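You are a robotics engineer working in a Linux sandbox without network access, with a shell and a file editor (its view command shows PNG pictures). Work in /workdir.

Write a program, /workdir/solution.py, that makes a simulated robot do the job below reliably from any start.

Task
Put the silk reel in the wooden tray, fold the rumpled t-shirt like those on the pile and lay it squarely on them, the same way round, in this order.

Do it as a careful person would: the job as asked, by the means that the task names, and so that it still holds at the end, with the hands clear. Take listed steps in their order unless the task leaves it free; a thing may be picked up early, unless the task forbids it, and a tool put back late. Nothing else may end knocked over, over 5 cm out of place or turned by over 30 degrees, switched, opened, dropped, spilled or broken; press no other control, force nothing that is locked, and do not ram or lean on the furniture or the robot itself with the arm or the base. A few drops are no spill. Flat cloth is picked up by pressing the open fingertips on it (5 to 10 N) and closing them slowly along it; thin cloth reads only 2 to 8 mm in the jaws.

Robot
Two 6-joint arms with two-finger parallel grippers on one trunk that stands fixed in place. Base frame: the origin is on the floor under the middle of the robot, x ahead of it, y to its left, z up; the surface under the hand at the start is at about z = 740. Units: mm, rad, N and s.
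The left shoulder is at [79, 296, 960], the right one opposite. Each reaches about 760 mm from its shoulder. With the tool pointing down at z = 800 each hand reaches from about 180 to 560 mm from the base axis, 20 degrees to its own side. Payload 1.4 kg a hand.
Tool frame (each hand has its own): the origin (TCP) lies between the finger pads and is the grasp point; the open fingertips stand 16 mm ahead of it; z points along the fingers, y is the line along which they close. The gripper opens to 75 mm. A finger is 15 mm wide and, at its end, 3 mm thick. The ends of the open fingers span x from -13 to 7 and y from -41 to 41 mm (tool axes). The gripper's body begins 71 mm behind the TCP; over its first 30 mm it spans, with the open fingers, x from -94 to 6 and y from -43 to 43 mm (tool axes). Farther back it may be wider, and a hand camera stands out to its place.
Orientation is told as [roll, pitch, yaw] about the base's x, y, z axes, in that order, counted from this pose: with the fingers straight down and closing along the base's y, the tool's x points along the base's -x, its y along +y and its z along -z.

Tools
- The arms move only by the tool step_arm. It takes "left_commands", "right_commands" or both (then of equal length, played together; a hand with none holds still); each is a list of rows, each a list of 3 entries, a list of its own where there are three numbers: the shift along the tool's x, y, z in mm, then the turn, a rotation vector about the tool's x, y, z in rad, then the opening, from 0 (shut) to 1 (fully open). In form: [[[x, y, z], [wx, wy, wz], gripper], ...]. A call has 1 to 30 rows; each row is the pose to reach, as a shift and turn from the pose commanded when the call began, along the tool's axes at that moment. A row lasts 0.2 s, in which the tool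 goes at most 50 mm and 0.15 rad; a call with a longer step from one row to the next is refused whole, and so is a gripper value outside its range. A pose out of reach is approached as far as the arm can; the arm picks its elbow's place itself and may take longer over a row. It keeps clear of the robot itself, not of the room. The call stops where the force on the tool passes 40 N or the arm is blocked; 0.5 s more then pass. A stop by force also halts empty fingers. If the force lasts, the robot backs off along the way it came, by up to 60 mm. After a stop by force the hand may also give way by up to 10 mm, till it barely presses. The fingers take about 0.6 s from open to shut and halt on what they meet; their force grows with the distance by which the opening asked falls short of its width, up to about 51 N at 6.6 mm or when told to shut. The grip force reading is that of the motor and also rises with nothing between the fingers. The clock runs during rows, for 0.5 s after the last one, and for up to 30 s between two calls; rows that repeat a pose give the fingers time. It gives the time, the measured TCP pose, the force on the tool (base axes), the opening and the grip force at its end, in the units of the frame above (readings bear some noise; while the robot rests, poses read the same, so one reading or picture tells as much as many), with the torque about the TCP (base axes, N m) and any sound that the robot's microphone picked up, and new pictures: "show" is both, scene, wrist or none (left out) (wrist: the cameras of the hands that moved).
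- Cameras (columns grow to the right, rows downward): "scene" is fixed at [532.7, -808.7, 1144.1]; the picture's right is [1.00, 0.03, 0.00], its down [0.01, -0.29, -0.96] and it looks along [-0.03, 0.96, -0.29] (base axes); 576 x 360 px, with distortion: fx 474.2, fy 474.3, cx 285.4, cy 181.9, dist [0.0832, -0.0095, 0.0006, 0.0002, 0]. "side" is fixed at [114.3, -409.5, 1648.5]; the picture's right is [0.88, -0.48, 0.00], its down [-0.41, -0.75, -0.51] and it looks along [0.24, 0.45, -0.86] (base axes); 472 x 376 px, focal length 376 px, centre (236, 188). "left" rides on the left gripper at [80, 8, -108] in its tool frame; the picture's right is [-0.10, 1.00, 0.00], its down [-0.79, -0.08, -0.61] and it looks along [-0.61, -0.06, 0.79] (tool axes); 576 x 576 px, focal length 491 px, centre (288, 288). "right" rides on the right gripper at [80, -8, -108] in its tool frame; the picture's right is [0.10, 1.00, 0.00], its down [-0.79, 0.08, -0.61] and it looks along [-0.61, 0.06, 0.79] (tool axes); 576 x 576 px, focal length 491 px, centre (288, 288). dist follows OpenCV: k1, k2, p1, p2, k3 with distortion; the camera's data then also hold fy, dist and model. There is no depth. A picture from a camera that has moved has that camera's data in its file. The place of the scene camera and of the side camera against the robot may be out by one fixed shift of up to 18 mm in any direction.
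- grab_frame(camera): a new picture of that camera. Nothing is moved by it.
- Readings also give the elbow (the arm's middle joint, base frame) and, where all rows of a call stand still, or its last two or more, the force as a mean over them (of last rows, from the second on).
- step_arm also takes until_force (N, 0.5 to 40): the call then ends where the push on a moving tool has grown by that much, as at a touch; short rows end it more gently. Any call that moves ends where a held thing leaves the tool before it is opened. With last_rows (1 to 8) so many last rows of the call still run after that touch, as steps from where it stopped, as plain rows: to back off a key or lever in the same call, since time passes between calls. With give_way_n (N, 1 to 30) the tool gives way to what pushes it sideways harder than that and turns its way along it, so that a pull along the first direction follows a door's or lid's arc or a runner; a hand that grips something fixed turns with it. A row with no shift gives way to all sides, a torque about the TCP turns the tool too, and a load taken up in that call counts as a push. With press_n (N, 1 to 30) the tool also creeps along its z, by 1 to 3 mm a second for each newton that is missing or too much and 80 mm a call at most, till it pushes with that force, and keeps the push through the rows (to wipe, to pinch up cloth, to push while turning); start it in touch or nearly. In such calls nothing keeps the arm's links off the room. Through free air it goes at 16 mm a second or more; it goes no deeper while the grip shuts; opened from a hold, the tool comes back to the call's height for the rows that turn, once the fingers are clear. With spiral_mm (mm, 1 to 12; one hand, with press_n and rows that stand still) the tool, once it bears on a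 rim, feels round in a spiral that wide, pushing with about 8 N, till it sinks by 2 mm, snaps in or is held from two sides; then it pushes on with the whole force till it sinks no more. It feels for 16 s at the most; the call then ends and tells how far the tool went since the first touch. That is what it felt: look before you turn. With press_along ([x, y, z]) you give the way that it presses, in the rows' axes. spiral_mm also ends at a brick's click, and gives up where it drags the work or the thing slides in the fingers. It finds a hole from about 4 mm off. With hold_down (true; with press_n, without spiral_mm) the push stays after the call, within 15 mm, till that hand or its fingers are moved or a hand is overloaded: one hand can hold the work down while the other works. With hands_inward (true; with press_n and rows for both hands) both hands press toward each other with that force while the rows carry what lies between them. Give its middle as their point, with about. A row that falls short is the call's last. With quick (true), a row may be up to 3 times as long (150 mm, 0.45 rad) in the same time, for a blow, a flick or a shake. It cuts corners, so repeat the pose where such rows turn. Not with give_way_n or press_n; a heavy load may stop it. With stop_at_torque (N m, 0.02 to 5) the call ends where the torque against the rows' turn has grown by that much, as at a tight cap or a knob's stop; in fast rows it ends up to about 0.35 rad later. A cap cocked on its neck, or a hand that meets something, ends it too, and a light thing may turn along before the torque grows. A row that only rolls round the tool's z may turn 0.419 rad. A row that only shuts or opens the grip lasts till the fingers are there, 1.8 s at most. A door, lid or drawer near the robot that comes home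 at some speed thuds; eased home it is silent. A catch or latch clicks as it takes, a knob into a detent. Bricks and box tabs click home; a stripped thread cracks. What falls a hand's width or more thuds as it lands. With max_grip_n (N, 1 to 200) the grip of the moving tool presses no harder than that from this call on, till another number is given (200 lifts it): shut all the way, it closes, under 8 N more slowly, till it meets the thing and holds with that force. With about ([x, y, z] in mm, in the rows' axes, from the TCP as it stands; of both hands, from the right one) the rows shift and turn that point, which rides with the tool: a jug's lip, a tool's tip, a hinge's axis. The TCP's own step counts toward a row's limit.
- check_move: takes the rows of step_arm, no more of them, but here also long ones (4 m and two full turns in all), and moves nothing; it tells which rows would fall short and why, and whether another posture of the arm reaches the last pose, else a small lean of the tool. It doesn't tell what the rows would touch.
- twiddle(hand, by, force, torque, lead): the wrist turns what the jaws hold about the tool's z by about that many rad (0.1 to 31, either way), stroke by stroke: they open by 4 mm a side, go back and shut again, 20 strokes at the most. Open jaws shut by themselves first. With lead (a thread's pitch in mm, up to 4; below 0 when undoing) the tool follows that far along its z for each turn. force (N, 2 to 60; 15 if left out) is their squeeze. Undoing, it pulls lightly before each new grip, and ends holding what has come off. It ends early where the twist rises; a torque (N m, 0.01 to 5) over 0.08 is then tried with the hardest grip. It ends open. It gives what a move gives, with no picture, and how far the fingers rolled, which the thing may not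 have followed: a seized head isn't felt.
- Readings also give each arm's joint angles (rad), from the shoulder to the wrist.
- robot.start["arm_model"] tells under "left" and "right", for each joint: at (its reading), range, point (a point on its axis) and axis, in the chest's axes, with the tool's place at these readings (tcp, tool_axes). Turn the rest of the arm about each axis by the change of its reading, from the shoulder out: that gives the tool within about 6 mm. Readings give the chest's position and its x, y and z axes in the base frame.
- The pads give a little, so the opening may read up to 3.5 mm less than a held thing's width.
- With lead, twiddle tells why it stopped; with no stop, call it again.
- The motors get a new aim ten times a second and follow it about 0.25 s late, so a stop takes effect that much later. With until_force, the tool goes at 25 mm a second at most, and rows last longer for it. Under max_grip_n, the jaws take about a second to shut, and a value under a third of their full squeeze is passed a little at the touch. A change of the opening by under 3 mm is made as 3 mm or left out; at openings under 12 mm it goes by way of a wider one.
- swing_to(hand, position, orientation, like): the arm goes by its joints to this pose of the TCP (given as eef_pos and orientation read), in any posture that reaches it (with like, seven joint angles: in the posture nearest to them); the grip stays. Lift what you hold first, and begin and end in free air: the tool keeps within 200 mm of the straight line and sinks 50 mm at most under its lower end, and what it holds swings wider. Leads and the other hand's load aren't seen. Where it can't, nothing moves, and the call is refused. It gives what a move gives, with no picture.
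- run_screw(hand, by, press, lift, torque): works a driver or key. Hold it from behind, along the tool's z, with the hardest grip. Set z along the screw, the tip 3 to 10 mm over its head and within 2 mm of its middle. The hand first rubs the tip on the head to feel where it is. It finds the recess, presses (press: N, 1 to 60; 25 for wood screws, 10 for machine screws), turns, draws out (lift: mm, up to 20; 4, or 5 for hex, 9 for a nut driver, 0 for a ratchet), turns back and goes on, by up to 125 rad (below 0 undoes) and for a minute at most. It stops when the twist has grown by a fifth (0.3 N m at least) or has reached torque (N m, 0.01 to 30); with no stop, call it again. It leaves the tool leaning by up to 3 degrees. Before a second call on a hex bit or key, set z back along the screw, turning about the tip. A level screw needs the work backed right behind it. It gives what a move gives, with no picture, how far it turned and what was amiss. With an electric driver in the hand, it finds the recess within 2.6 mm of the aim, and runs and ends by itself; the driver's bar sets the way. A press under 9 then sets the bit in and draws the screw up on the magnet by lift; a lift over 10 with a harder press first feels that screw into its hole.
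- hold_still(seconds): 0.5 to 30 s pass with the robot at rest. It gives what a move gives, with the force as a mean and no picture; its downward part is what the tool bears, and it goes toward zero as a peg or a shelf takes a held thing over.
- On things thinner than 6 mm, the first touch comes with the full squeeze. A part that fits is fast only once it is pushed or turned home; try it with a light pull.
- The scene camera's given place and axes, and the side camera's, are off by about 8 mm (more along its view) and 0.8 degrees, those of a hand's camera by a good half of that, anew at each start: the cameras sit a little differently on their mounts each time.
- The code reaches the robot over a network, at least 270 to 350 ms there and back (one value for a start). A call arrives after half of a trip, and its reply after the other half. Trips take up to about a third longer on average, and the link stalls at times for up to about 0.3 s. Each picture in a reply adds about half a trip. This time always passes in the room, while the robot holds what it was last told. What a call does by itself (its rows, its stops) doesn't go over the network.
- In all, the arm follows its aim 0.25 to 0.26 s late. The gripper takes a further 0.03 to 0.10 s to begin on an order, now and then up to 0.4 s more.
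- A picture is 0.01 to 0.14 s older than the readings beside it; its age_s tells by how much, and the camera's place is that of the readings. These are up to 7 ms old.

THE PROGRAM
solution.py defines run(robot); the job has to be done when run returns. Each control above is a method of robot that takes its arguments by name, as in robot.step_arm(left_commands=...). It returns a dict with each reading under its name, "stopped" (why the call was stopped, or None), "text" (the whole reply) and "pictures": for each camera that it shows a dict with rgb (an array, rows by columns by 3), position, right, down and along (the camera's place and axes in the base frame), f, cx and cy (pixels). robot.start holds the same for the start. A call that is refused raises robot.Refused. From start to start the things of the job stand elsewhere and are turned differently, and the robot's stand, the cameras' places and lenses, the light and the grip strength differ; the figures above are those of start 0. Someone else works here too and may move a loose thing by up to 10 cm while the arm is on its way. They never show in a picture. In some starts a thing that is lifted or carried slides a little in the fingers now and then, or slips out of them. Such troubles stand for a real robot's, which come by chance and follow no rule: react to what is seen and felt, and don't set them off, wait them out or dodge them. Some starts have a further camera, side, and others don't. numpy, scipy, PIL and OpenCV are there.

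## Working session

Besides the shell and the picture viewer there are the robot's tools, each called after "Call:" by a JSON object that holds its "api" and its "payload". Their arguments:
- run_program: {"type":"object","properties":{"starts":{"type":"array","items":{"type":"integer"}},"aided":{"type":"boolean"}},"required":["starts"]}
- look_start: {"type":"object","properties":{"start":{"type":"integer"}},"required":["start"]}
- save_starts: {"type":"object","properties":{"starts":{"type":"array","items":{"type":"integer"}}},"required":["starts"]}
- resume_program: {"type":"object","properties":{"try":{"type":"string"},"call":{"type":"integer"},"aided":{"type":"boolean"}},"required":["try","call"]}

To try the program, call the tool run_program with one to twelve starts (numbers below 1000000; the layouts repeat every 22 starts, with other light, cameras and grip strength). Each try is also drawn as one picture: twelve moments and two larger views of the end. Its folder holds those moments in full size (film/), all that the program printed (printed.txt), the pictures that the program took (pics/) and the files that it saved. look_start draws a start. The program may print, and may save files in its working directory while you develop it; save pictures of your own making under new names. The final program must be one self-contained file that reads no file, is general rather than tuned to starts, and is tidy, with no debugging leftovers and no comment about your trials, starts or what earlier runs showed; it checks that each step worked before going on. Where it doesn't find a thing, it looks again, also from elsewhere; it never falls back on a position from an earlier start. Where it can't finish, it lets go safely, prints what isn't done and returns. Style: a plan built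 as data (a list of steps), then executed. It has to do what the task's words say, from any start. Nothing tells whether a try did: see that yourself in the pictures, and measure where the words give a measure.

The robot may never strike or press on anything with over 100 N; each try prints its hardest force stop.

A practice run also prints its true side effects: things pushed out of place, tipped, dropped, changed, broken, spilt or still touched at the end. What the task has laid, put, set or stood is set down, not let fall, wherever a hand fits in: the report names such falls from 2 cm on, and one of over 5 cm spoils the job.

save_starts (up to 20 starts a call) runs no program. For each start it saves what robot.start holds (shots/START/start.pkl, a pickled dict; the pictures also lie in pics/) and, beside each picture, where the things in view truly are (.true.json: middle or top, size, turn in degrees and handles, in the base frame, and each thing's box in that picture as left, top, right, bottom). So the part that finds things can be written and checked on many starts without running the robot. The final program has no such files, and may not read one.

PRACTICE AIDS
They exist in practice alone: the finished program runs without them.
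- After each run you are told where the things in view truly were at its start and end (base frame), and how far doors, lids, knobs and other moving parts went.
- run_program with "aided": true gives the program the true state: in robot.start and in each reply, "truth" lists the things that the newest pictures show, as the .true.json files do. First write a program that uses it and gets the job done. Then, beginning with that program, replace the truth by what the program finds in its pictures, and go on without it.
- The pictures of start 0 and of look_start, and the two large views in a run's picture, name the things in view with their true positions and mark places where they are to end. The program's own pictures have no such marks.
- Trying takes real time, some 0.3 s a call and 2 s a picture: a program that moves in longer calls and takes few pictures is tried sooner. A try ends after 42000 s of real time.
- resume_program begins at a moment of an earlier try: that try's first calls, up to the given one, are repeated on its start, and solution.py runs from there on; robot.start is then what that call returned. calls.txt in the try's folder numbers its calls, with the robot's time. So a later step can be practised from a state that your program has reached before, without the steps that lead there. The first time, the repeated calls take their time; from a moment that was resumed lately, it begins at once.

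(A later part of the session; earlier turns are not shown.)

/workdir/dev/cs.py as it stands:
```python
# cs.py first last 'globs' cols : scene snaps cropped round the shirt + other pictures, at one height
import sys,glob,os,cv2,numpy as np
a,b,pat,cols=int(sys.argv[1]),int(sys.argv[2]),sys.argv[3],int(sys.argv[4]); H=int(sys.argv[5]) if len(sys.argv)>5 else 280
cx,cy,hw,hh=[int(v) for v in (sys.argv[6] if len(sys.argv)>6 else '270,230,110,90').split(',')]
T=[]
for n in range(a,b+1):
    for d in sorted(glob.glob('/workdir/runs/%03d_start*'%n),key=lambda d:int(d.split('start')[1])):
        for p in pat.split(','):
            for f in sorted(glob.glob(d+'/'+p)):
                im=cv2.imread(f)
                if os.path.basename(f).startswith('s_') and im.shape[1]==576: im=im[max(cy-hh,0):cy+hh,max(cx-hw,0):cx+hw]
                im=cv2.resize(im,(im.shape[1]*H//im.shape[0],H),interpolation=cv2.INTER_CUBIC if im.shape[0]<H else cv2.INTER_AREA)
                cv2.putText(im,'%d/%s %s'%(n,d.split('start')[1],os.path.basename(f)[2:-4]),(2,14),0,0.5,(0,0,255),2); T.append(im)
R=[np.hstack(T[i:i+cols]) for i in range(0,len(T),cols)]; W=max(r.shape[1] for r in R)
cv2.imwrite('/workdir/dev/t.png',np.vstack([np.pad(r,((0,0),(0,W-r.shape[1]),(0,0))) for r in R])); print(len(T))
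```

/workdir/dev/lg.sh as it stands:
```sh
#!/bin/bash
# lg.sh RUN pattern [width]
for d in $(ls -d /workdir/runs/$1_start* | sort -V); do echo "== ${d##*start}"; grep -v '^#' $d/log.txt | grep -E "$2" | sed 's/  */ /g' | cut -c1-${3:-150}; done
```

```bash
cd /workdir/dev; ./lg.sh 083 'SAYS|FAILED|CHECK|stop|place|hang|down| end ' 220; python3 cs.py 83 83 'o_999*' 4 400
```

```text
== 0
 place -125 [540,70] hem to 5
79 CHECK left hand would fall short: row 22, 23 (row 22: the arm would meet the other arm; short by 8.0 mm and 0.087 rad; another posture of the arm reaches the last pose)
 down l off[-5,-3,-4] ang[-118,-1,34] w3.7 r off[2,4,3] ang[-85,1,1] w2.7
104 CHECK left hand would fall short: row 19, 20 (row 19: the arm would meet the other arm; short by 15.0 mm and 0.087 rad; another posture of the arm reaches the last pose)
 hanging 137 aside -2 l off[3,-2,-2] ang[-121,2,13] w2.7 r off[-5,3,-2] ang[56,6,3] w3.1 sides [181,329,140,347] top 187 TRUE [[224,-26],[245,37],[488,-51],[461,25],[547,9]]
 down l off[-4,-1,0] ang[5,24,-17] w6.0 r off[-3,3,-2] ang[0,23,8] w8.2
 end sides [183,191,197,195] top 93 TRUE [[77,36],[46,-47],[25,36],[35,-17],[109,14]] box [[87,102],[-102,78],[-78,-118],[113,-79]] pile [0,0]
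== 1
 place -125 [540,110] hem to 5
 down l off[-4,-5,-1] ang[-114,-1,32] w2.4 r off[4,5,2] ang[-81,1,1] w1.6
 hanging 111 aside -7 l off[-3,0,0] ang[-122,5,5] w3.2 r off[-1,0,-3] ang[53,2,5] w3.0 sides [187,342,150,330] top 193 TRUE [[232,-69],[283,32],[522,-58],[516,-5],[580,-2]]
 down l off[-3,-9,2] ang[5,24,-10] w6.4 r off[-3,5,-2] ang[3,22,5] w6.6
 end sides [180,223,193,194] top 81 TRUE [[81,75],[10,-43],[3,34],[52,21],[69,15]] box [[-92,115],[-109,-107],[82,-83],[88,111]] pile [0,0]
== 2
 place -125 [540,70] hem to 5
 down l off[0,-7,5] ang[-111,9,36] w2.6 r off[4,5,5] ang[-85,1,1] w2.6
 hanging 135 aside -5 l off[0,-4,-2] ang[-119,2,24] w2.3 r off[-6,2,-2] ang[57,4,-1] w3.1 sides [185,349,124,335] top 186 TRUE [[207,-40],[237,48],[507,-47],[470,36],[554,-20]]
163 CHECK right hand would fall short: row 9 (row 9: the arm would meet the other arm; short by 4.0 mm and 0.017 rad; another posture of the arm reaches the last pose)
 down l off[0,-4,5] ang[5,25,-16] w6.5 r off[-4,4,-2] ang[1,23,8] w6.5
 end sides [159,191,188,205] top 94 TRUE [[92,47],[58,-52],[-21,9],[-35,-17],[90,25]] box [[80,89],[-111,81],[-101,-107],[100,-69]] pile [0,0]
== 3
 place -125 [560,-10] hem to 5
 down l off[-1,-8,7] ang[-105,19,45] w3.0 r off[2,3,2] ang[-95,-1,2] w3.6
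 hanging 113 aside 37 l off[4,0,2] ang[-119,23,23] w3.4 r off[-5,2,-1] ang[55,11,6] w3.8 sides [191,327,129,342] top 199 TRUE [[246,-28],[250,64],[514,-61],[490,19],[571,-7]]
 down l off[-2,-1,3] ang[3,42,-34] w7.0 r off[-3,0,-2] ang[4,23,1] w6.5
 end sides [184,189,197,199] top 92 TRUE [[66,69],[54,-32],[0,19],[17,-15],[99,11]] box [[73,103],[-114,79],[-87,-116],[108,-78]] pile [0,0]
== 5
 SAYS Could not put the silk reel in the tray: the right hand is empty.
 place -135 [520,70] hem to 5
 down l off[-5,-5,1] ang[-118,2,36] w2.5 r off[5,5,2] ang[-82,2,-1] w3.6
 hanging 152 aside 4 l off[1,-1,-1] ang[-132,6,4] w3.8 r off[-3,-1,-2] ang[43,0,3] w3.1 sides [172,336,150,356] top 181 TRUE [[212,-18],[252,33],[501,-47],[488,17],[554,12]]
173 step_arm real 59 t 322.2 w 14.8 14.8 stopped in row 5 (left hand): the held thing left the tool; the commanded pose is now the measured one {'stopped in row 5 (left hand)': 'the held thing left the tool; the commande
 down l off[-2,-11,5] ang[4,26,-15] w6.7 r off[-5,5,-1] ang[2,23,5] w6.7
 end sides [187,188,200,202] top 88 TRUE [[84,35],[18,-48],[3,22],[21,5],[104,7]] box [[86,102],[-102,94],[-100,-106],[101,-84]] pile [0,0]
== 9
 place -135 [540,30] hem to 5
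 down l off[0,-4,3] ang[-106,20,44] w3.9 r off[1,2,0] ang[-88,2,-1] w3.4
 hanging 115 aside 13 l off[1,-1,0] ang[-131,4,6] w3.1 r off[-2,1,1] ang[44,1,3] w4.2 sides [180,344,136,349] top 189 TRUE [[220,-11],[233,39],[507,-57],[486,16],[555,-4]]
136 step_arm real 52 t 263.4 w 14.8 12.2 stopped in row 5 (left hand): the held thing left the tool; the commanded pose is now the measured one {'stopped in row 5 (left hand)': 'the held thing left the tool; the commande
 down l off[-6,-3,3] ang[4,47,-47] w5.5 r off[-5,8,-3] ang[4,22,2] w7.3
 end sides [174,211,201,198] top 91 TRUE [[45,13],[52,-47],[-22,-25],[5,64],[101,4]] box [[90,86],[-120,69],[-85,-129],[108,-87]] pile [0,0]
== 11
 place -125 [540,90] hem to 5
 down l off[-5,-2,1] ang[-111,5,34] w3.5 r off[0,4,1] ang[-83,3,0] w2.2
 hanging 116 aside -3 l off[3,-3,-1] ang[-121,3,9] w3.3 r off[-5,3,-2] ang[54,3,4] w2.9 sides [188,341,134,337] top 191 TRUE [[227,-52],[265,23],[511,-42],[491,31],[559,-12]]
 down l off[-2,-4,1] ang[4,23,-12] w6.2 r off[-1,2,0] ang[1,22,10] w6.6
 end sides [180,225,199,174] top 96 TRUE [[20,25],[20,-39],[-21,-25],[-18,46],[112,25]] box [[96,97],[-127,70],[-75,-122],[95,-83]] pile [0,0]
== 13
 place -135 [540,-10] hem to -20
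 down l off[-6,-4,-2] ang[-103,29,47] w2.2 r off[5,4,2] ang[-93,1,0] w2.7
 hanging 114 aside 11 l off[2,0,-4] ang[-130,3,14] w4.6 r off[-5,1,-2] ang[46,5,6] w3.8 sides [188,348,130,354] top 186 TRUE [[181,-21],[195,46],[464,-55],[459,29],[524,11]]
 down l off[-17,5,4] ang[19,60,-78] w5.8 r off[-6,12,-4] ang[4,24,1] w6.9
 end sides [154,205,190,194] top 94 TRUE [[25,-7],[36,-42],[-44,8],[-12,54],[96,10]] box [[81,89],[-123,65],[-78,-120],[107,-63]] pile [0,0]
== 15
 place -135 [540,50] hem to 5
 down l off[-3,-5,0] ang[-108,18,44] w3.8 r off[0,3,1] ang[-85,2,-1] w3.5
 hanging 118 aside 11 l off[1,-1,0] ang[-131,2,5] w4.1 r off[-1,1,-1] ang[44,6,6] w3.2 sides [177,338,138,351] top 187 TRUE [[225,-9],[229,44],[509,-56],[494,21],[564,5]]
 down l off[-5,-6,6] ang[3,40,-35] w6.7 r off[-4,4,-4] ang[3,22,1] w4.9
 end sides [177,176,198,207] top 82 TRUE [[85,26],[56,-20],[20,31],[24,-3],[103,7]] box [[90,99],[-86,96],[-101,-101],[105,-77]] pile [0,0]
== 17
 place -125 [560,10] hem to 5
 down l off[-1,-7,6] ang[-104,18,44] w2.2 r off[2,3,3] ang[-93,2,2] w2.9
 hanging 131 aside 34 l off[3,2,-2] ang[-120,14,25] w4.0 r off[-5,0,-1] ang[55,15,9] w4.3 sides [177,325,142,339] top 185 TRUE [[236,-17],[224,43],[498,-65],[478,45],[557,-8]]
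 down l off[-5,-3,5] ang[3,47,-40] w7.9 r off[-4,6,-2] ang[3,24,1] w6.8
 end sides [160,180,183,213] top 97 TRUE [[48,40],[51,-5],[7,42],[13,-39],[94,13]] box [[73,95],[-107,82],[-96,-101],[113,-60]] pile [0,0]
== 19
 place -135 [520,110] hem to 5
 down l off[-4,-3,0] ang[-114,3,34] w3.8 r off[1,2,1] ang[-77,3,-2] w3.0
129 CHECK right hand would fall short: row 15 (row 15: the arm would meet the other arm; short by 10.0 mm and 0.052 rad; another posture of the arm reaches the last pose)
 hanging 143 aside -3 l off[2,-3,-2] ang[-133,4,5] w2.7 r off[-1,2,-1] ang[43,2,4] w4.1 sides [184,342,141,336] top 187 TRUE [[218,-38],[240,31],[503,-52],[478,32],[553,-1]]
 down l off[-3,-1,3] ang[8,28,-17] w6.5 r off[-1,2,-1] ang[-3,20,10] w6.2
 end sides [182,178,196,194] top 94 TRUE [[88,55],[45,-29],[30,43],[22,-5],[96,11]] box [[86,103],[-92,104],[-102,-92],[92,-79]] pile [0,0]
== 20
 place -135 [540,-10] hem to -20
 down l off[-4,-4,0] ang[-105,23,48] w3.0 r off[2,3,2] ang[-93,2,0] w3.4
 hanging 117 aside -3 l off[1,-1,-4] ang[-132,4,11] w3.8 r off[-5,1,-2] ang[43,3,5] w4.2 sides [175,351,141,360] top 181 TRUE [[205,-16],[188,41],[487,-49],[492,29],[540,17]]
138 step_arm real 56 t 262.4 w 14.8 14.8 stopped in row 5 (left hand): the held thing left the tool; the commanded pose is now the measured one {'stopped in row 5 (left hand)': 'the held thing left the tool; the commande
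 down l off[-9,-4,1] ang[5,51,-51] w5.3 r off[-4,10,-2] ang[5,24,2] w5.3
 end sides [188,177,193,203] top 88 TRUE [[65,37],[73,-13],[7,46],[40,4],[93,19]] box [[59,118],[-113,78],[-85,-113],[112,-62]] pile [1,2]
12
```

View /workdir/dev/t.png

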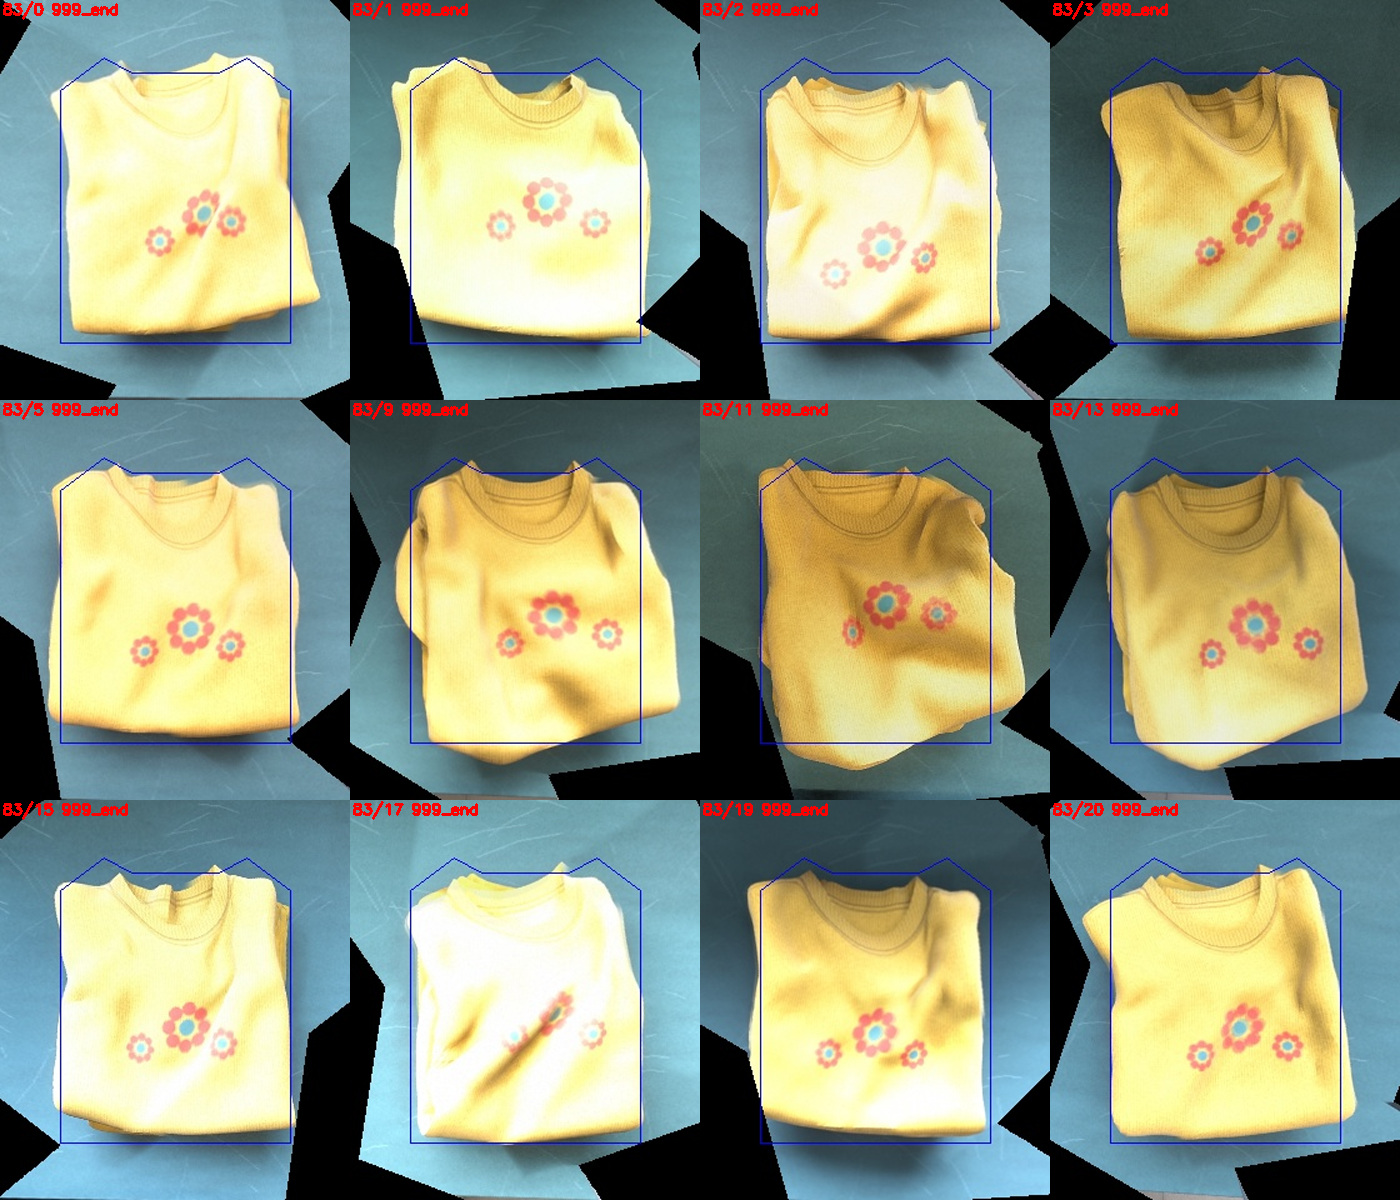

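```bash
cd /workdir/dev; python3 cs.py 83 83 'o_*_c.jpg' 4 380; cat x1.py
```

```text
12
LETTERS = 'SRABCD'
def steps(job, letters, seen=None):
    for k in letters:
        STAGE[0] = k; step = PLAN[LETTERS.index(k)]; step = step._replace(**{f: globals()[getattr(step, f).__name__] for f in ('ready', 'deed', 'done') if getattr(step, f)})
        log(k, 't', job.rig.reply['t']); ok = carry_out(job, step._replace(tries=min(step.tries, TRIES)), step.ready if seen == 'resumed' else seen); seen = step.done
        if k == 'R' and ok and 'A' in letters: STAGE[0] = 'A'; lies_face_up(job); seen = lies_face_up
        if k == 'D': final_look(job)
        if not ok: log('  FAILED'); TAP.snap('fail'); return
        keep(job, k)
TRIES = 9
def hanging(job, views, aside):
    for v in views: cv2.imwrite('h_%03d_%s.jpg' % (TAP.n, v.arm.hand[0]), v.rgb[..., ::-1])
    log('  hanging', TAP.n, 'aside %.0f' % aside, where(job.rig), truth_in(job.hem))
def side_look(job, F, tag='v'):
    v = job.rig.look(alone('left', watching('left', F.at(25, 0), 20, wrap(F.angle + np.pi / 2 - azimuth('left', F.origin)), Look(45, 0.85, 0.85, 0.45))))['left']
    im = v.rgb[..., ::-1].copy()
    for a in range(-60, 121, 20):
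        for h in (0, 20, 40, 60): cv2.circle(im, tuple(int(x) for x in v.project(at_height(F.at(a, 0), h))), 1 + (a == 0), (255, 0, 0), -1)
    cv2.imwrite('v_%03d_%s.jpg' % (TAP.n, tag), im[60:330])
    log('  side', truth_in(F), 'neck z', *[t['neck'][2] - 740 for t in TAP.thing('rumpled') if len(t['neck']) > 2])
def released(job, F):
    job.fold = F; keep(job, 'F')
def run(robot):
    try:
        job = Job(Tap(robot)); seen = None
        if robot.start['t'] > 1:
            lines = open('/workdir/dev/queue.txt').read().strip().split('\n'); open('/workdir/dev/queue.txt', 'w').write('\n'.join(lines[1:] + lines[:1]) + '\n')
            src, label, letters, code = (lines[0] + ' ').split(' ', 3); log(src, label, code); restore(job, src, label); seen = 'resumed'
        else: letters, code = PLANS.get(START, PLANS[None]); log(code)
        exec(code, globals()); steps(job, letters, seen)
    except Exception: log(traceback.format_exc()[-600:])
PLANS = {None: ("SRABCD", ""), **{s: ("SRABCD", "D.update(apart=18)") for s in (1,3,9,13,17,20)}}
```

View /workdir/dev/t.png

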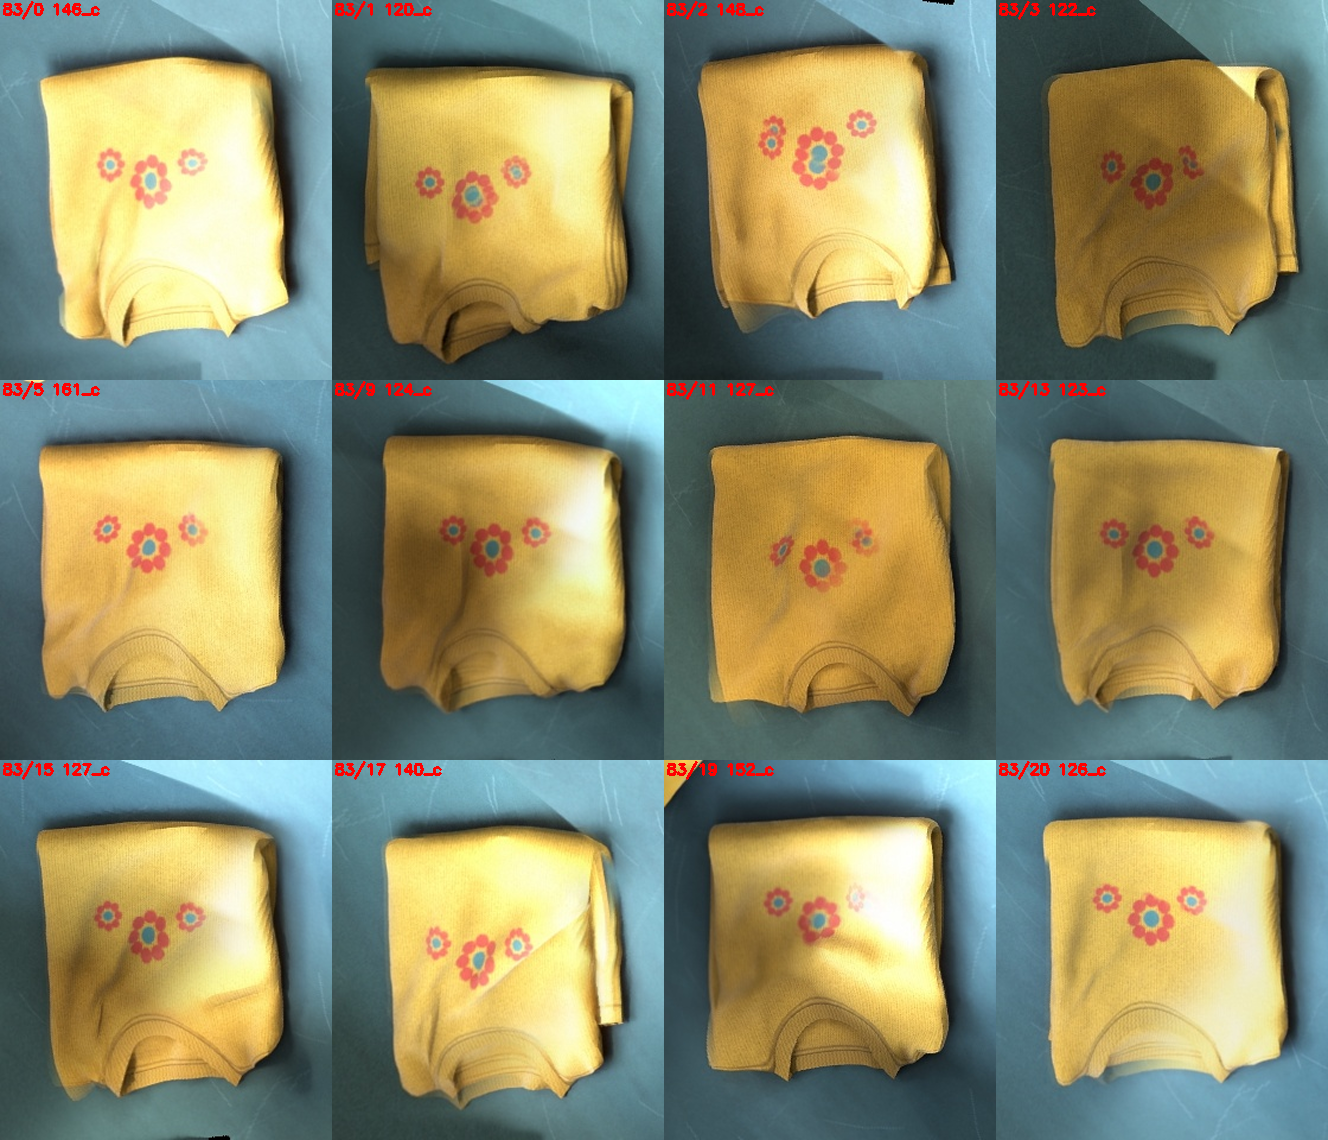

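```bash
cd /workdir/dev; for s in 9 11 13 0 5; do echo == $s; awk '/^D t/,0' ../runs/083_start$s/log.txt | cut -c1-190 | grep -v '#STATE'; done; ls ../runs/083_start9 ../runs/083_start9/film; cat harness.py
```

```text
== 9
D t 240.1
#126 step_arm real 3 t 245.9 w 74.6 74.9  
#128 step_arm real 2 t 248.9 w 74.6 74.9  
   pile [344,-420] 2  true [338,-417,771]
#130 step_arm real 3 t 254.3 w 53.8 53.8  
#132 step_arm real 3 t 256.7 w 53.8 53.8  
#134 step_arm real 9 t 258.3 w 53.6 53.8  
#135 step_arm real 28 t 260.4 w 53.6 53.8  
136 step_arm real 52 t 263.4 w 14.8 12.2 stopped in row 5 (left hand): the held thing left the tool; the commanded pose is now the measured one {'stopped in row 5 (left hand)': 'the held thi
#137 swing_to real 18 t 264.4 w 14.0 12.2  
#138 swing_to real 16 t 265.5 w 14.0 12.2  
#140 step_arm real 20 t 267.1 w 14.0 12.2  
#141 step_arm real 36 t 269.1 w 14.0 12.5  
#142 step_arm real 140 t 275.0 w 6.0 7.5  
  pinch l-2 r+0 l off[10,-9,2] ang[46,-9,-3] w6.0 r off[-3,10,2] ang[45,24,1] w7.5
#144 step_arm real 60 t 277.7 w 5.7 7.5  
#146 step_arm real 64 t 281.2 w 5.7 7.5  
  hold l off[4,-4,-3] ang[40,18,-14] w5.7 r off[-2,4,-1] ang[42,26,7] w7.5
#148 step_arm real 99 t 286.5 w 5.5 7.3  
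#150 step_arm real 67 t 290.5 w 5.5 7.3  
  down l off[-6,-3,3] ang[4,47,-47] w5.5 r off[-5,8,-3] ang[4,22,2] w7.3
#151 step_arm real 94 t 297.2 w 40.3 40.3  
#153 step_arm real 19 t 299.5 w 40.3 40.3  
#155 step_arm real 3 t 304.5 w 74.9 74.9  
#157 step_arm real 2 t 307.7 w 74.9 74.9  
#159 step_arm real 2 t 310.9 w 74.9 74.9  
#160 grab_frame real 1 t None w None None  
  end sides [174,211,201,198] top 91 TRUE [[45,13],[52,-47],[-22,-25],[5,64],[101,4]] box [[90,86],[-120,69],[-85,-129],[108,-87]] pile [0,0]
== 11
D t 249.5
#129 step_arm real 3 t 254.4 w 75.0 75.0  
#131 step_arm real 2 t 257.4 w 75.0 75.0  
   pile [337,-223] 1  true [338,-217,771]
#133 step_arm real 3 t 261.9 w 53.9 53.9  
#135 step_arm real 4 t 264.6 w 53.9 53.9  
#137 step_arm real 10 t 266.2 w 53.9 53.9  
#138 step_arm real 27 t 268.2 w 53.9 53.9  
#139 step_arm real 146 t 276.1 w 6.6 7.3  
  pinch l-2 r-2 l off[16,-8,4] ang[59,-13,-4] w6.6 r off[-8,6,5] ang[60,35,2] w7.3
#141 step_arm real 70 t 279.1 w 6.4 7.0  
#143 step_arm real 74 t 283.0 w 6.2 6.8  
  hold l off[2,-2,0] ang[55,13,-19] w6.2 r off[-6,2,-5] ang[56,32,6] w6.8
#145 step_arm real 80 t 287.9 w 6.2 6.8  
#147 step_arm real 69 t 291.8 w 6.2 6.6  
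  down l off[-2,-4,1] ang[4,23,-12] w6.2 r off[-1,2,0] ang[1,22,10] w6.6
#148 step_arm real 22 t 293.0 w 40.0 39.6  
#150 step_arm real 24 t 295.2 w 40.0 39.6  
#152 step_arm real 3 t 299.2 w 75.0 74.8  
#154 step_arm real 2 t 302.2 w 75.0 74.8  
#156 step_arm real 2 t 305.6 w 75.0 74.8  
#157 grab_frame real 1 t None w None None  
  end sides [180,225,199,174] top 96 TRUE [[20,25],[20,-39],[-21,-25],[-18,46],[112,25]] box [[96,97],[-127,70],[-75,-122],[95,-83]] pile [0,0]
== 13
D t 246.6
#125 step_arm real 4 t 252.7 w 74.8 75.0  
#127 step_arm real 2 t 255.7 w 74.8 75.0  
   pile [380,-466] 2  true [388,-467,771]
#129 step_arm real 3 t 261.2 w 53.9 54.0  
#131 step_arm real 3 t 263.7 w 53.9 54.0  
#133 step_arm real 9 t 265.4 w 53.9 54.0  
#134 step_arm real 31 t 267.5 w 53.9 53.9  
#135 step_arm real 187 t 275.8 w 6.3 7.5  
  pinch l-4 r+0 l off[13,-7,0] ang[58,-15,-4] w6.3 r off[-8,9,0] ang[42,28,2] w7.5
#137 step_arm real 58 t 278.7 w 6.0 7.3  
#139 step_arm real 61 t 282.6 w 5.8 7.2  
  hold l off[1,-2,-3] ang[46,14,-18] w5.8 r off[-3,4,-4] ang[43,31,11] w7.2
#141 step_arm real 93 t 288.0 w 5.8 6.9  
#143 step_arm real 71 t 293.1 w 5.8 6.9  
  down l off[-17,5,4] ang[19,60,-78] w5.8 r off[-6,12,-4] ang[4,24,1] w6.9
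#144 step_arm real 22 t 294.4 w 39.8 39.9  
#146 step_arm real 23 t 296.8 w 39.8 39.9  
#148 step_arm real 3 t 302.3 w 74.8 74.8  
#150 step_arm real 2 t 305.6 w 74.8 74.8  
#152 step_arm real 2 t 309.1 w 74.8 74.8  
#153 grab_frame real 1 t None w None None  
  end sides [154,205,190,194] top 94 TRUE [[25,-7],[36,-42],[-44,8],[-12,54],[96,10]] box [[81,89],[-123,65],[-78,-120],[107,-63]] pile [0,0]
== 0
D t 281.1
#148 step_arm real 2 t 285.2 w 74.6 75.0  
#150 step_arm real 2 t 288.4 w 74.6 75.0  
   pile [334,-268] 1  true [338,-267,771]
#152 step_arm real 2 t 292.2 w 53.6 54.1  
#154 step_arm real 1 t 294.6 w 53.6 54.1  
#156 step_arm real 8 t 296.3 w 53.6 54.1  
#157 step_arm real 29 t 298.3 w 53.6 53.9  
#158 step_arm real 161 t 306.2 w 6.6 6.1  
  pinch l-2 r+0 l off[15,-5,1] ang[64,-13,-4] w6.6 r off[-9,7,3] ang[63,35,2] w6.1
#160 step_arm real 89 t 309.7 w 6.5 5.3  
#161 step_arm real 130 t 315.6 w 6.5 24.3  
#163 step_arm real 22 t 317.0 w 6.3 24.3  
#165 step_arm real 35 t 319.2 w 6.3 60.4  
#167 step_arm real 27 t 321.5 w 6.3 60.4  
#169 step_arm real 23 t 323.2 w 6.3 60.4  
#170 step_arm real 40 t 325.3 w 6.3 60.2  
#171 step_arm real 143 t 333.0 w 6.3 8.7  
  pinch r-12 r off[-10,9,2] ang[50,30,3] w8.7
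#173 step_arm real 39 t 336.0 w 6.3 8.7  
#176 step_arm real 61 t 341.7 w 6.1 8.3  
  hold l off[-1,-1,-4] ang[39,64,-16] w6.1 r off[-6,1,-2] ang[61,36,8] w8.3
#178 step_arm real 63 t 346.9 w 6.0 8.2  
#180 step_arm real 45 t 350.9 w 6.0 8.2  
  down l off[-4,-1,0] ang[5,24,-17] w6.0 r off[-3,3,-2] ang[0,23,8] w8.2
#181 step_arm real 22 t 352.8 w 40.0 40.1  
#183 step_arm real 14 t 355.1 w 40.0 40.1  
#185 step_arm real 2 t 359.4 w 75.0 75.0  
#187 step_arm real 2 t 362.5 w 75.0 75.0  
#189 step_arm real 2 t 367.0 w 75.0 75.0  
#190 grab_frame real 1 t None w None None  
  end sides [183,191,197,195] top 93 TRUE [[77,36],[46,-47],[25,36],[35,-17],[109,14]] box [[87,102],[-102,78],[-78,-118],[113,-79]] pile [0,0]
== 5
D t 299.5
#163 step_arm real 3 t 304.8 w 74.7 75.1  
#165 step_arm real 2 t 308.0 w 74.7 75.1  
   pile [337,-267] 1  true [338,-267,771]
#167 step_arm real 3 t 312.6 w 53.6 54.0  
#169 step_arm real 1 t 315.1 w 53.6 54.0  
#171 step_arm real 9 t 316.8 w 53.6 54.0  
#172 step_arm real 35 t 319.0 w 53.6 53.8  
173 step_arm real 59 t 322.2 w 14.8 14.8 stopped in row 5 (left hand): the held thing left the tool; the commanded pose is now the measured one {'stopped in row 5 (left hand)': 'the held thi
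#174 swing_to real 20 t 323.3 w 14.0 13.9  
#175 swing_to real 20 t 324.3 w 14.0 13.9  
#177 step_arm real 23 t 325.9 w 14.2 13.9  
#178 step_arm real 46 t 328.0 w 14.2 14.0  
#179 step_arm real 139 t 333.9 w 7.6 7.0  
  pinch l-2 r-0 l off[10,-11,2] ang[44,-7,-3] w7.6 r off[-4,9,1] ang[44,23,1] w7.0
#181 step_arm real 62 t 336.8 w 6.8 6.8  
#183 step_arm real 66 t 340.4 w 6.8 6.8  
  hold l off[3,-5,-1] ang[40,18,-14] w6.8 r off[-8,3,-5] ang[41,24,9] w6.8
#185 step_arm real 77 t 345.0 w 6.7 6.7  
#187 step_arm real 58 t 348.7 w 6.7 6.7  
  down l off[-2,-11,5] ang[4,26,-15] w6.7 r off[-5,5,-1] ang[2,23,5] w6.7
#188 step_arm real 26 t 350.2 w 39.8 39.6  
#190 step_arm real 20 t 352.6 w 39.8 39.6  
#192 step_arm real 4 t 356.7 w 74.7 74.5  
#194 step_arm real 2 t 360.0 w 74.7 74.5  
#196 step_arm real 2 t 363.3 w 74.7 74.5  
#197 grab_frame real 1 t None w None None  
  end sides [187,188,200,202] top 88 TRUE [[84,35],[18,-48],[3,22],[21,5],[104,7]] box [[86,102],[-102,94],[-100,-106],[101,-84]] pile [0,0]
../runs/083_start9:
cal.pkl
calls.txt
film
film.png
h_115_l.jpg
h_115_r.jpg
log.txt
o_056_s.jpg
o_081_a.jpg
o_103_b.jpg
o_124_c.jpg
o_999_end.jpg
p_059_Al.jpg
p_059_Ar.jpg
p_084_Bl.jpg
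p_084_Br.jpg
p_105_Cl.jpg
p_105_Cr.jpg
p_130_Dl.jpg
p_130_Dr.jpg
pics
printed.txt
rec.pkl
s_159_end.jpg
solution.py
state_A.pkl
state_B.pkl
state_C.pkl
state_D.pkl
state_R.pkl
state_S.pkl
w_999_end.jpg

../runs/083_start9/film:
00_0s.png
01_18s.png
02_45s.png
03_62s.png
04_80s.png
05_103s.png
06_132s.png
07_162s.png
08_193s.png
09_229s.png
10_291s.png
11_312s.png

# ---- development harness
import os, re, time, pickle, sys, json, traceback
np.set_printoptions(precision=1, suppress=True, linewidth=200)
RUN = os.path.basename(os.getcwd())
_m = re.search(r'start(\d+)', RUN)
START = int(_m.group(1)) if _m else 0
_log = open('log.txt', 'a')
TAP = None
def log(*a):
    print(*a, file=_log, flush=True)
def short(x): return str(np.round(x).astype(int).tolist()).replace(' ', '')
class Tap:
    def __init__(s, robot):
        global TAP; TAP = s
        s.r = robot; s.start = robot.start; s.Refused = robot.Refused; s.n = 0; s.truth = robot.start.get('truth'); s.f = open('rec.pkl', 'wb')
        s.keep('start', {}, robot.start)
    def keep(s, name, k, r):
        c = dict(r); c.pop('text', None)
        c['pictures'] = {n: {**p, 'rgb': cv2.imencode('.png', p['rgb'], [cv2.IMWRITE_PNG_COMPRESSION, 1])[1]} for n, p in (r.get('pictures') or {}).items()}
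        pickle.dump((name, k, c), s.f); s.f.flush()
    def __getattr__(s, name):
        def call(**k):
            t = time.time(); r = getattr(s.r, name)(**k); s.n += 1
            s.keep(name, k, r)
            if name == 'check_move':
                if 'every row' not in r['text']: log(s.n, 'CHECK', r['text'][:200])
                return r
            if r.get('truth'): s.truth = r['truth']
            extra = {a: b for a, b in r.items() if not a.startswith(('left_', 'right_', 'chest', 'taken')) and 'allow a turn' not in a and a not in ('t', 'text', 'truth', 'pictures', 'stopped', 'arm_model', 'stops so far')}
            log('#' * (not (r.get('stopped') or extra)) + str(s.n), name, 'real %.0f' % (time.time() - t), 't', r.get('t'), 'w', r.get('left_gripper_width'), r.get('right_gripper_width'), r.get('stopped') or '', extra or '')
            return r
        return call
    def thing(s, name):
        return [t for t in s.truth or [] if t['name'].startswith(name) and 'centre' in t]
    def snap(s, label, cams=('scene',)):
        for c in cams:
            if c not in s.start['pictures']: c = 'scene'
            cv2.imwrite('s_%03d_%s.jpg' % (s.n, label), s.grab_frame(camera=c)['pictures'][c]['rgb'][..., ::-1])
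def upright(views, F, a0, a1, u0, u1, h, k=1.0):
    A_, U = np.meshgrid(np.arange(a1, a0, -1 / k), np.arange(u1, u0, -1 / k), indexing='ij'); P = at_height(F.placed(np.dstack([A_, U])), h)
    acc, W = 0, 1e-20
    for v in views:
        px = v.project(P).astype('f4'); d = np.linalg.norm(P - v.camera.p, axis=2)
        w = cv2.remap(cv2.distanceTransform(v.clear(), cv2.DIST_L2, 3).clip(0, 25) / 25, px, None, 1) * ((v.camera.p[2] - P[..., 2]) / d) ** 8 * (300 / d) ** 2
        w = w ** 4; acc = acc + cv2.remap(v.rgb, px, None, 1) * w[..., None]; W = W + w
    return np.ascontiguousarray((acc / W[..., None]).astype('u1')[..., ::-1])
def truth_in(F):
    T = TAP.thing('rumpled')
    return '' if not T else 'sides %s top %d TRUE %s' % (short(np.linalg.norm(np.array(T[0]['corners'])[:, :2] - np.roll(T[0]['corners'], 1, 0)[:, :2], axis=1)), T[0]['top_z'] - 740, short(F.of(T[0]['own_corners'] + [T[0]['neck']])))
def wrapped(name, after=None, before=None):
    f = globals()[name]
    def g(*a, **k):
        if before: before(*a, **k)
        r = f(*a, **k)
        if after: after(r, *a, **k)
        return r
    g.__name__ = name; globals()[name] = g
LAST = {}
_TM = TableMap.__init__
def _tm(s, views, h=2.0): LAST['views'] = list(views); _TM(s, views, h)
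TableMap.__init__ = _tm
STAGE = ['']
def _seen(r, job, frame, targets, level):
    size = (-260, 260, -280, 150) if level < 6 else (-260, 260, -140, 140) if level < 10 else (-160, 160, -140, 140)
    if level == 3: size = (-260, 260, -280, 280)
    cv2.imwrite('o_%03d_%s.jpg' % (TAP.n, {3: 's', 4: 'a', 8: 'b', 14: 'c'}.get(level, 'x')), upright(LAST['views'], frame, *size, level + 4))
    L = frame.of(job.shirt); lo, hi = L[:, 0].min(), L[:, 0].max()
    log('  seen', len(LAST['views']), 'area %.0f a %.0f..%.0f' % (area(job.shirt) / 1000, lo, hi), *[short(span_at(L, a)) for a in np.linspace(lo + 25, hi - 50, 4)], truth_in(frame))
wrapped('see_shirt', _seen)
def _edge(r, view, s, level):
    LAST.setdefault('edges', []).append('%s%+.0f' % (view.arm.hand[0], r))
def _edge0(view, s, level):
    im = view.rgb[..., ::-1].copy()
    for side in (-1, 1): cv2.drawMarker(im, tuple(int(v) for v in view.project(at_height(s.goal.p[:2] + side * view.arm.opening / 2 * direction(s.goal.yaw + np.pi / 2), level))), (255, 0, 0), 0, 8, 1)
    cv2.imwrite('p_%03d_%s%s.jpg' % (TAP.n, STAGE[0], view.arm.hand[0]), im[:288, 144:432])
wrapped('edge_shift', _edge, _edge0)
def where(rig, hands=HANDS):
    return ' '.join('%s off%s ang%s w%.1f' % (h[0], short(rig.pose(h).p + rig.pose(h).R @ rig.arms[h].goal.point - rig.arms[h].goal.p), short(np.degrees([*angles_of(rig.pose(h).R), np.arcsin(rig.pose(h).R[2, 1])])), rig.width(h)) for h in sorted(hands))
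wrapped('press_and_close', lambda r, rig, station, *a: log('  pinch', *LAST.pop('edges', []), where(rig, station)))
SNAPS = set()
def _hold(rig, hands=HANDS, *a):
    log('  hold', where(rig, hands))
    if STAGE[0] in SNAPS: TAP.snap(STAGE[0] + 'hold')
wrapped('check_hold', None, _hold)
def _go(rig, *a):
    if STAGE[0] in 'AD': log('  down', where(rig))
wrapped('let_go', None, _go)
wrapped('place_for_strip', lambda r, job: log('  place %.0f' % np.degrees(r[0].angle), short(r[0].origin), 'hem to %.0f' % r[0].of(r[1])[0]))
wrapped('locate', lambda r, rig, name, *a, **k: log('  ', name, short(r.frame.origin), '%.0f' % np.degrees(wrap(r.frame.angle)), 'lying' * r.lying, 'true', *[short(t['centre']) for t in TAP.thing({'silk reel': 'silk', 'tray': 'wooden', 'pile': 'folded'}[name])[:1]]))
wrapped('best_hold', lambda r, rig, hand, reel, target: log('  carry', hand, 'to', short(target), short(np.degrees(r))))
wrapped('fit_strip', lambda r, job, *a: log('  fit %.0f' % np.degrees(r[0].angle - job.strip.angle), short(job.strip.of(r[0].origin)), 'miss %.1f' % r[1]))
_smooth = smooth_path
def smooth_path(arms, knots, margin=0.0):
    q = _smooth(arms, knots, margin); d = np.abs(np.diff(np.concatenate([[[arms[h].q for h in HANDS]], q]), axis=0))
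    if d.max() > 0.9: log('   JUMP %.2f' % d.max(), [int(i) for i in np.unravel_index(d.argmax(), d.shape)], len(q))
    return q
def pack(x): return ('F', x.origin, x.angle) if isinstance(x, Frame) else ('S', pack(x.frame), x.sure, x.lying) if isinstance(x, Sight) else ('M', vars(x)) if isinstance(x, TableMap) else x
def unpack(x):
    if not isinstance(x, tuple): return x
    if x[0] == 'M': m = TableMap.__new__(TableMap); vars(m).update(x[1]); return m
    return Frame(*x[1:]) if x[0] == 'F' else Sight(unpack(x[1]), *x[2:])
def keep(job, label):
    pickle.dump(({h: (a.errors, a.clear) for h, a in job.rig.arms.items()}, {k: pack(v) for k, v in vars(job).items() if k not in ('rig', 'views')}), open('state_%s.pkl' % label, 'wb')); log('#STATE', label, TAP.n)
    pickle.dump({h: (a.errors, a.clear) for h, a in job.rig.arms.items()}, open('cal.pkl', 'wb'))
def restore(job, src, label):
    arms, state = pickle.load(open('/workdir/runs/%s/state_%s.pkl' % (src, label), 'rb'))
    for h, a in job.rig.arms.items(): a.errors, a.clear = arms[h]
    vars(job).update({k: unpack(v) for k, v in state.items()}); job.rig.restart()
    old = job.others; sh, re_ = job.shirt, job.reel
    if old is None: job.shirt, job.reel = job.first_outline, Sight(Frame(job.first_reel, 0), True)
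    job.matches = 99; knows_the_table(job); job.shirt, job.reel = sh, re_
    if old is not None: job.others = old
    if job.landing is None and job.strip: job.landing = job.strip.at(-10, 0)
def final_look(job):
    F = job.pile.frame; views = inspect(job.rig, 'right', F.at(10, 0), 70)
    views.append(job.rig.look(alone('right', watching('right', F.origin, 60, 0, Look(210, 0.25, 0.6, 0.48))))['right'])
    im = upright(views[:2], F, -160, 160, -140, 140, 70)
    cv2.polylines(im, [np.int32([140, 160] - FOLDED[:, ::-1])], True, (255, 0, 0), 1)
    cv2.imwrite('o_999_end.jpg', im); cv2.imwrite('w_999_end.jpg', views[2].rgb[..., ::-1]); TAP.snap('end')
    P = TAP.thing('folded'); T = TAP.thing('rumpled')
    if P and T:
        G = Frame(json.load(open('/workdir/dev/layouts.json'))[str(START % 22)]['folded']['centre'], 0)
        log('  end', truth_in(G), 'box', short(G.of(T[0]['corners'])), 'pile', short(G.of(P[0]['centre'])))
wrapped('knows_the_table', lambda r, job: log('  matches', job.matches, 'room', *['%.0f' % a.side_room for a in job.rig.arms.values()], r))
def print(*a, file=None, **k):
    import builtins
    builtins.print(*a, file=file, **k) if file else log('  SAYS', *a)

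CLOSE = set()
_play = Rig.play
def _play2(rig, commands, openings=None, **k):
    closing = openings and any(w[-1] == 0 for w in openings.values()) and STAGE[0] in CLOSE
    def shot(tag):
        for h in commands: cv2.imwrite('q_%03d_%s%s%s.jpg' % (TAP.n, STAGE[0], h[0], tag), TAP.grab_frame(camera=h)['pictures'][h]['rgb'][80:320, 168:408, ::-1])
    if closing: shot('0')
    _play(rig, commands, openings, **k)
    if closing: shot('1')
Rig.play = _play2
```

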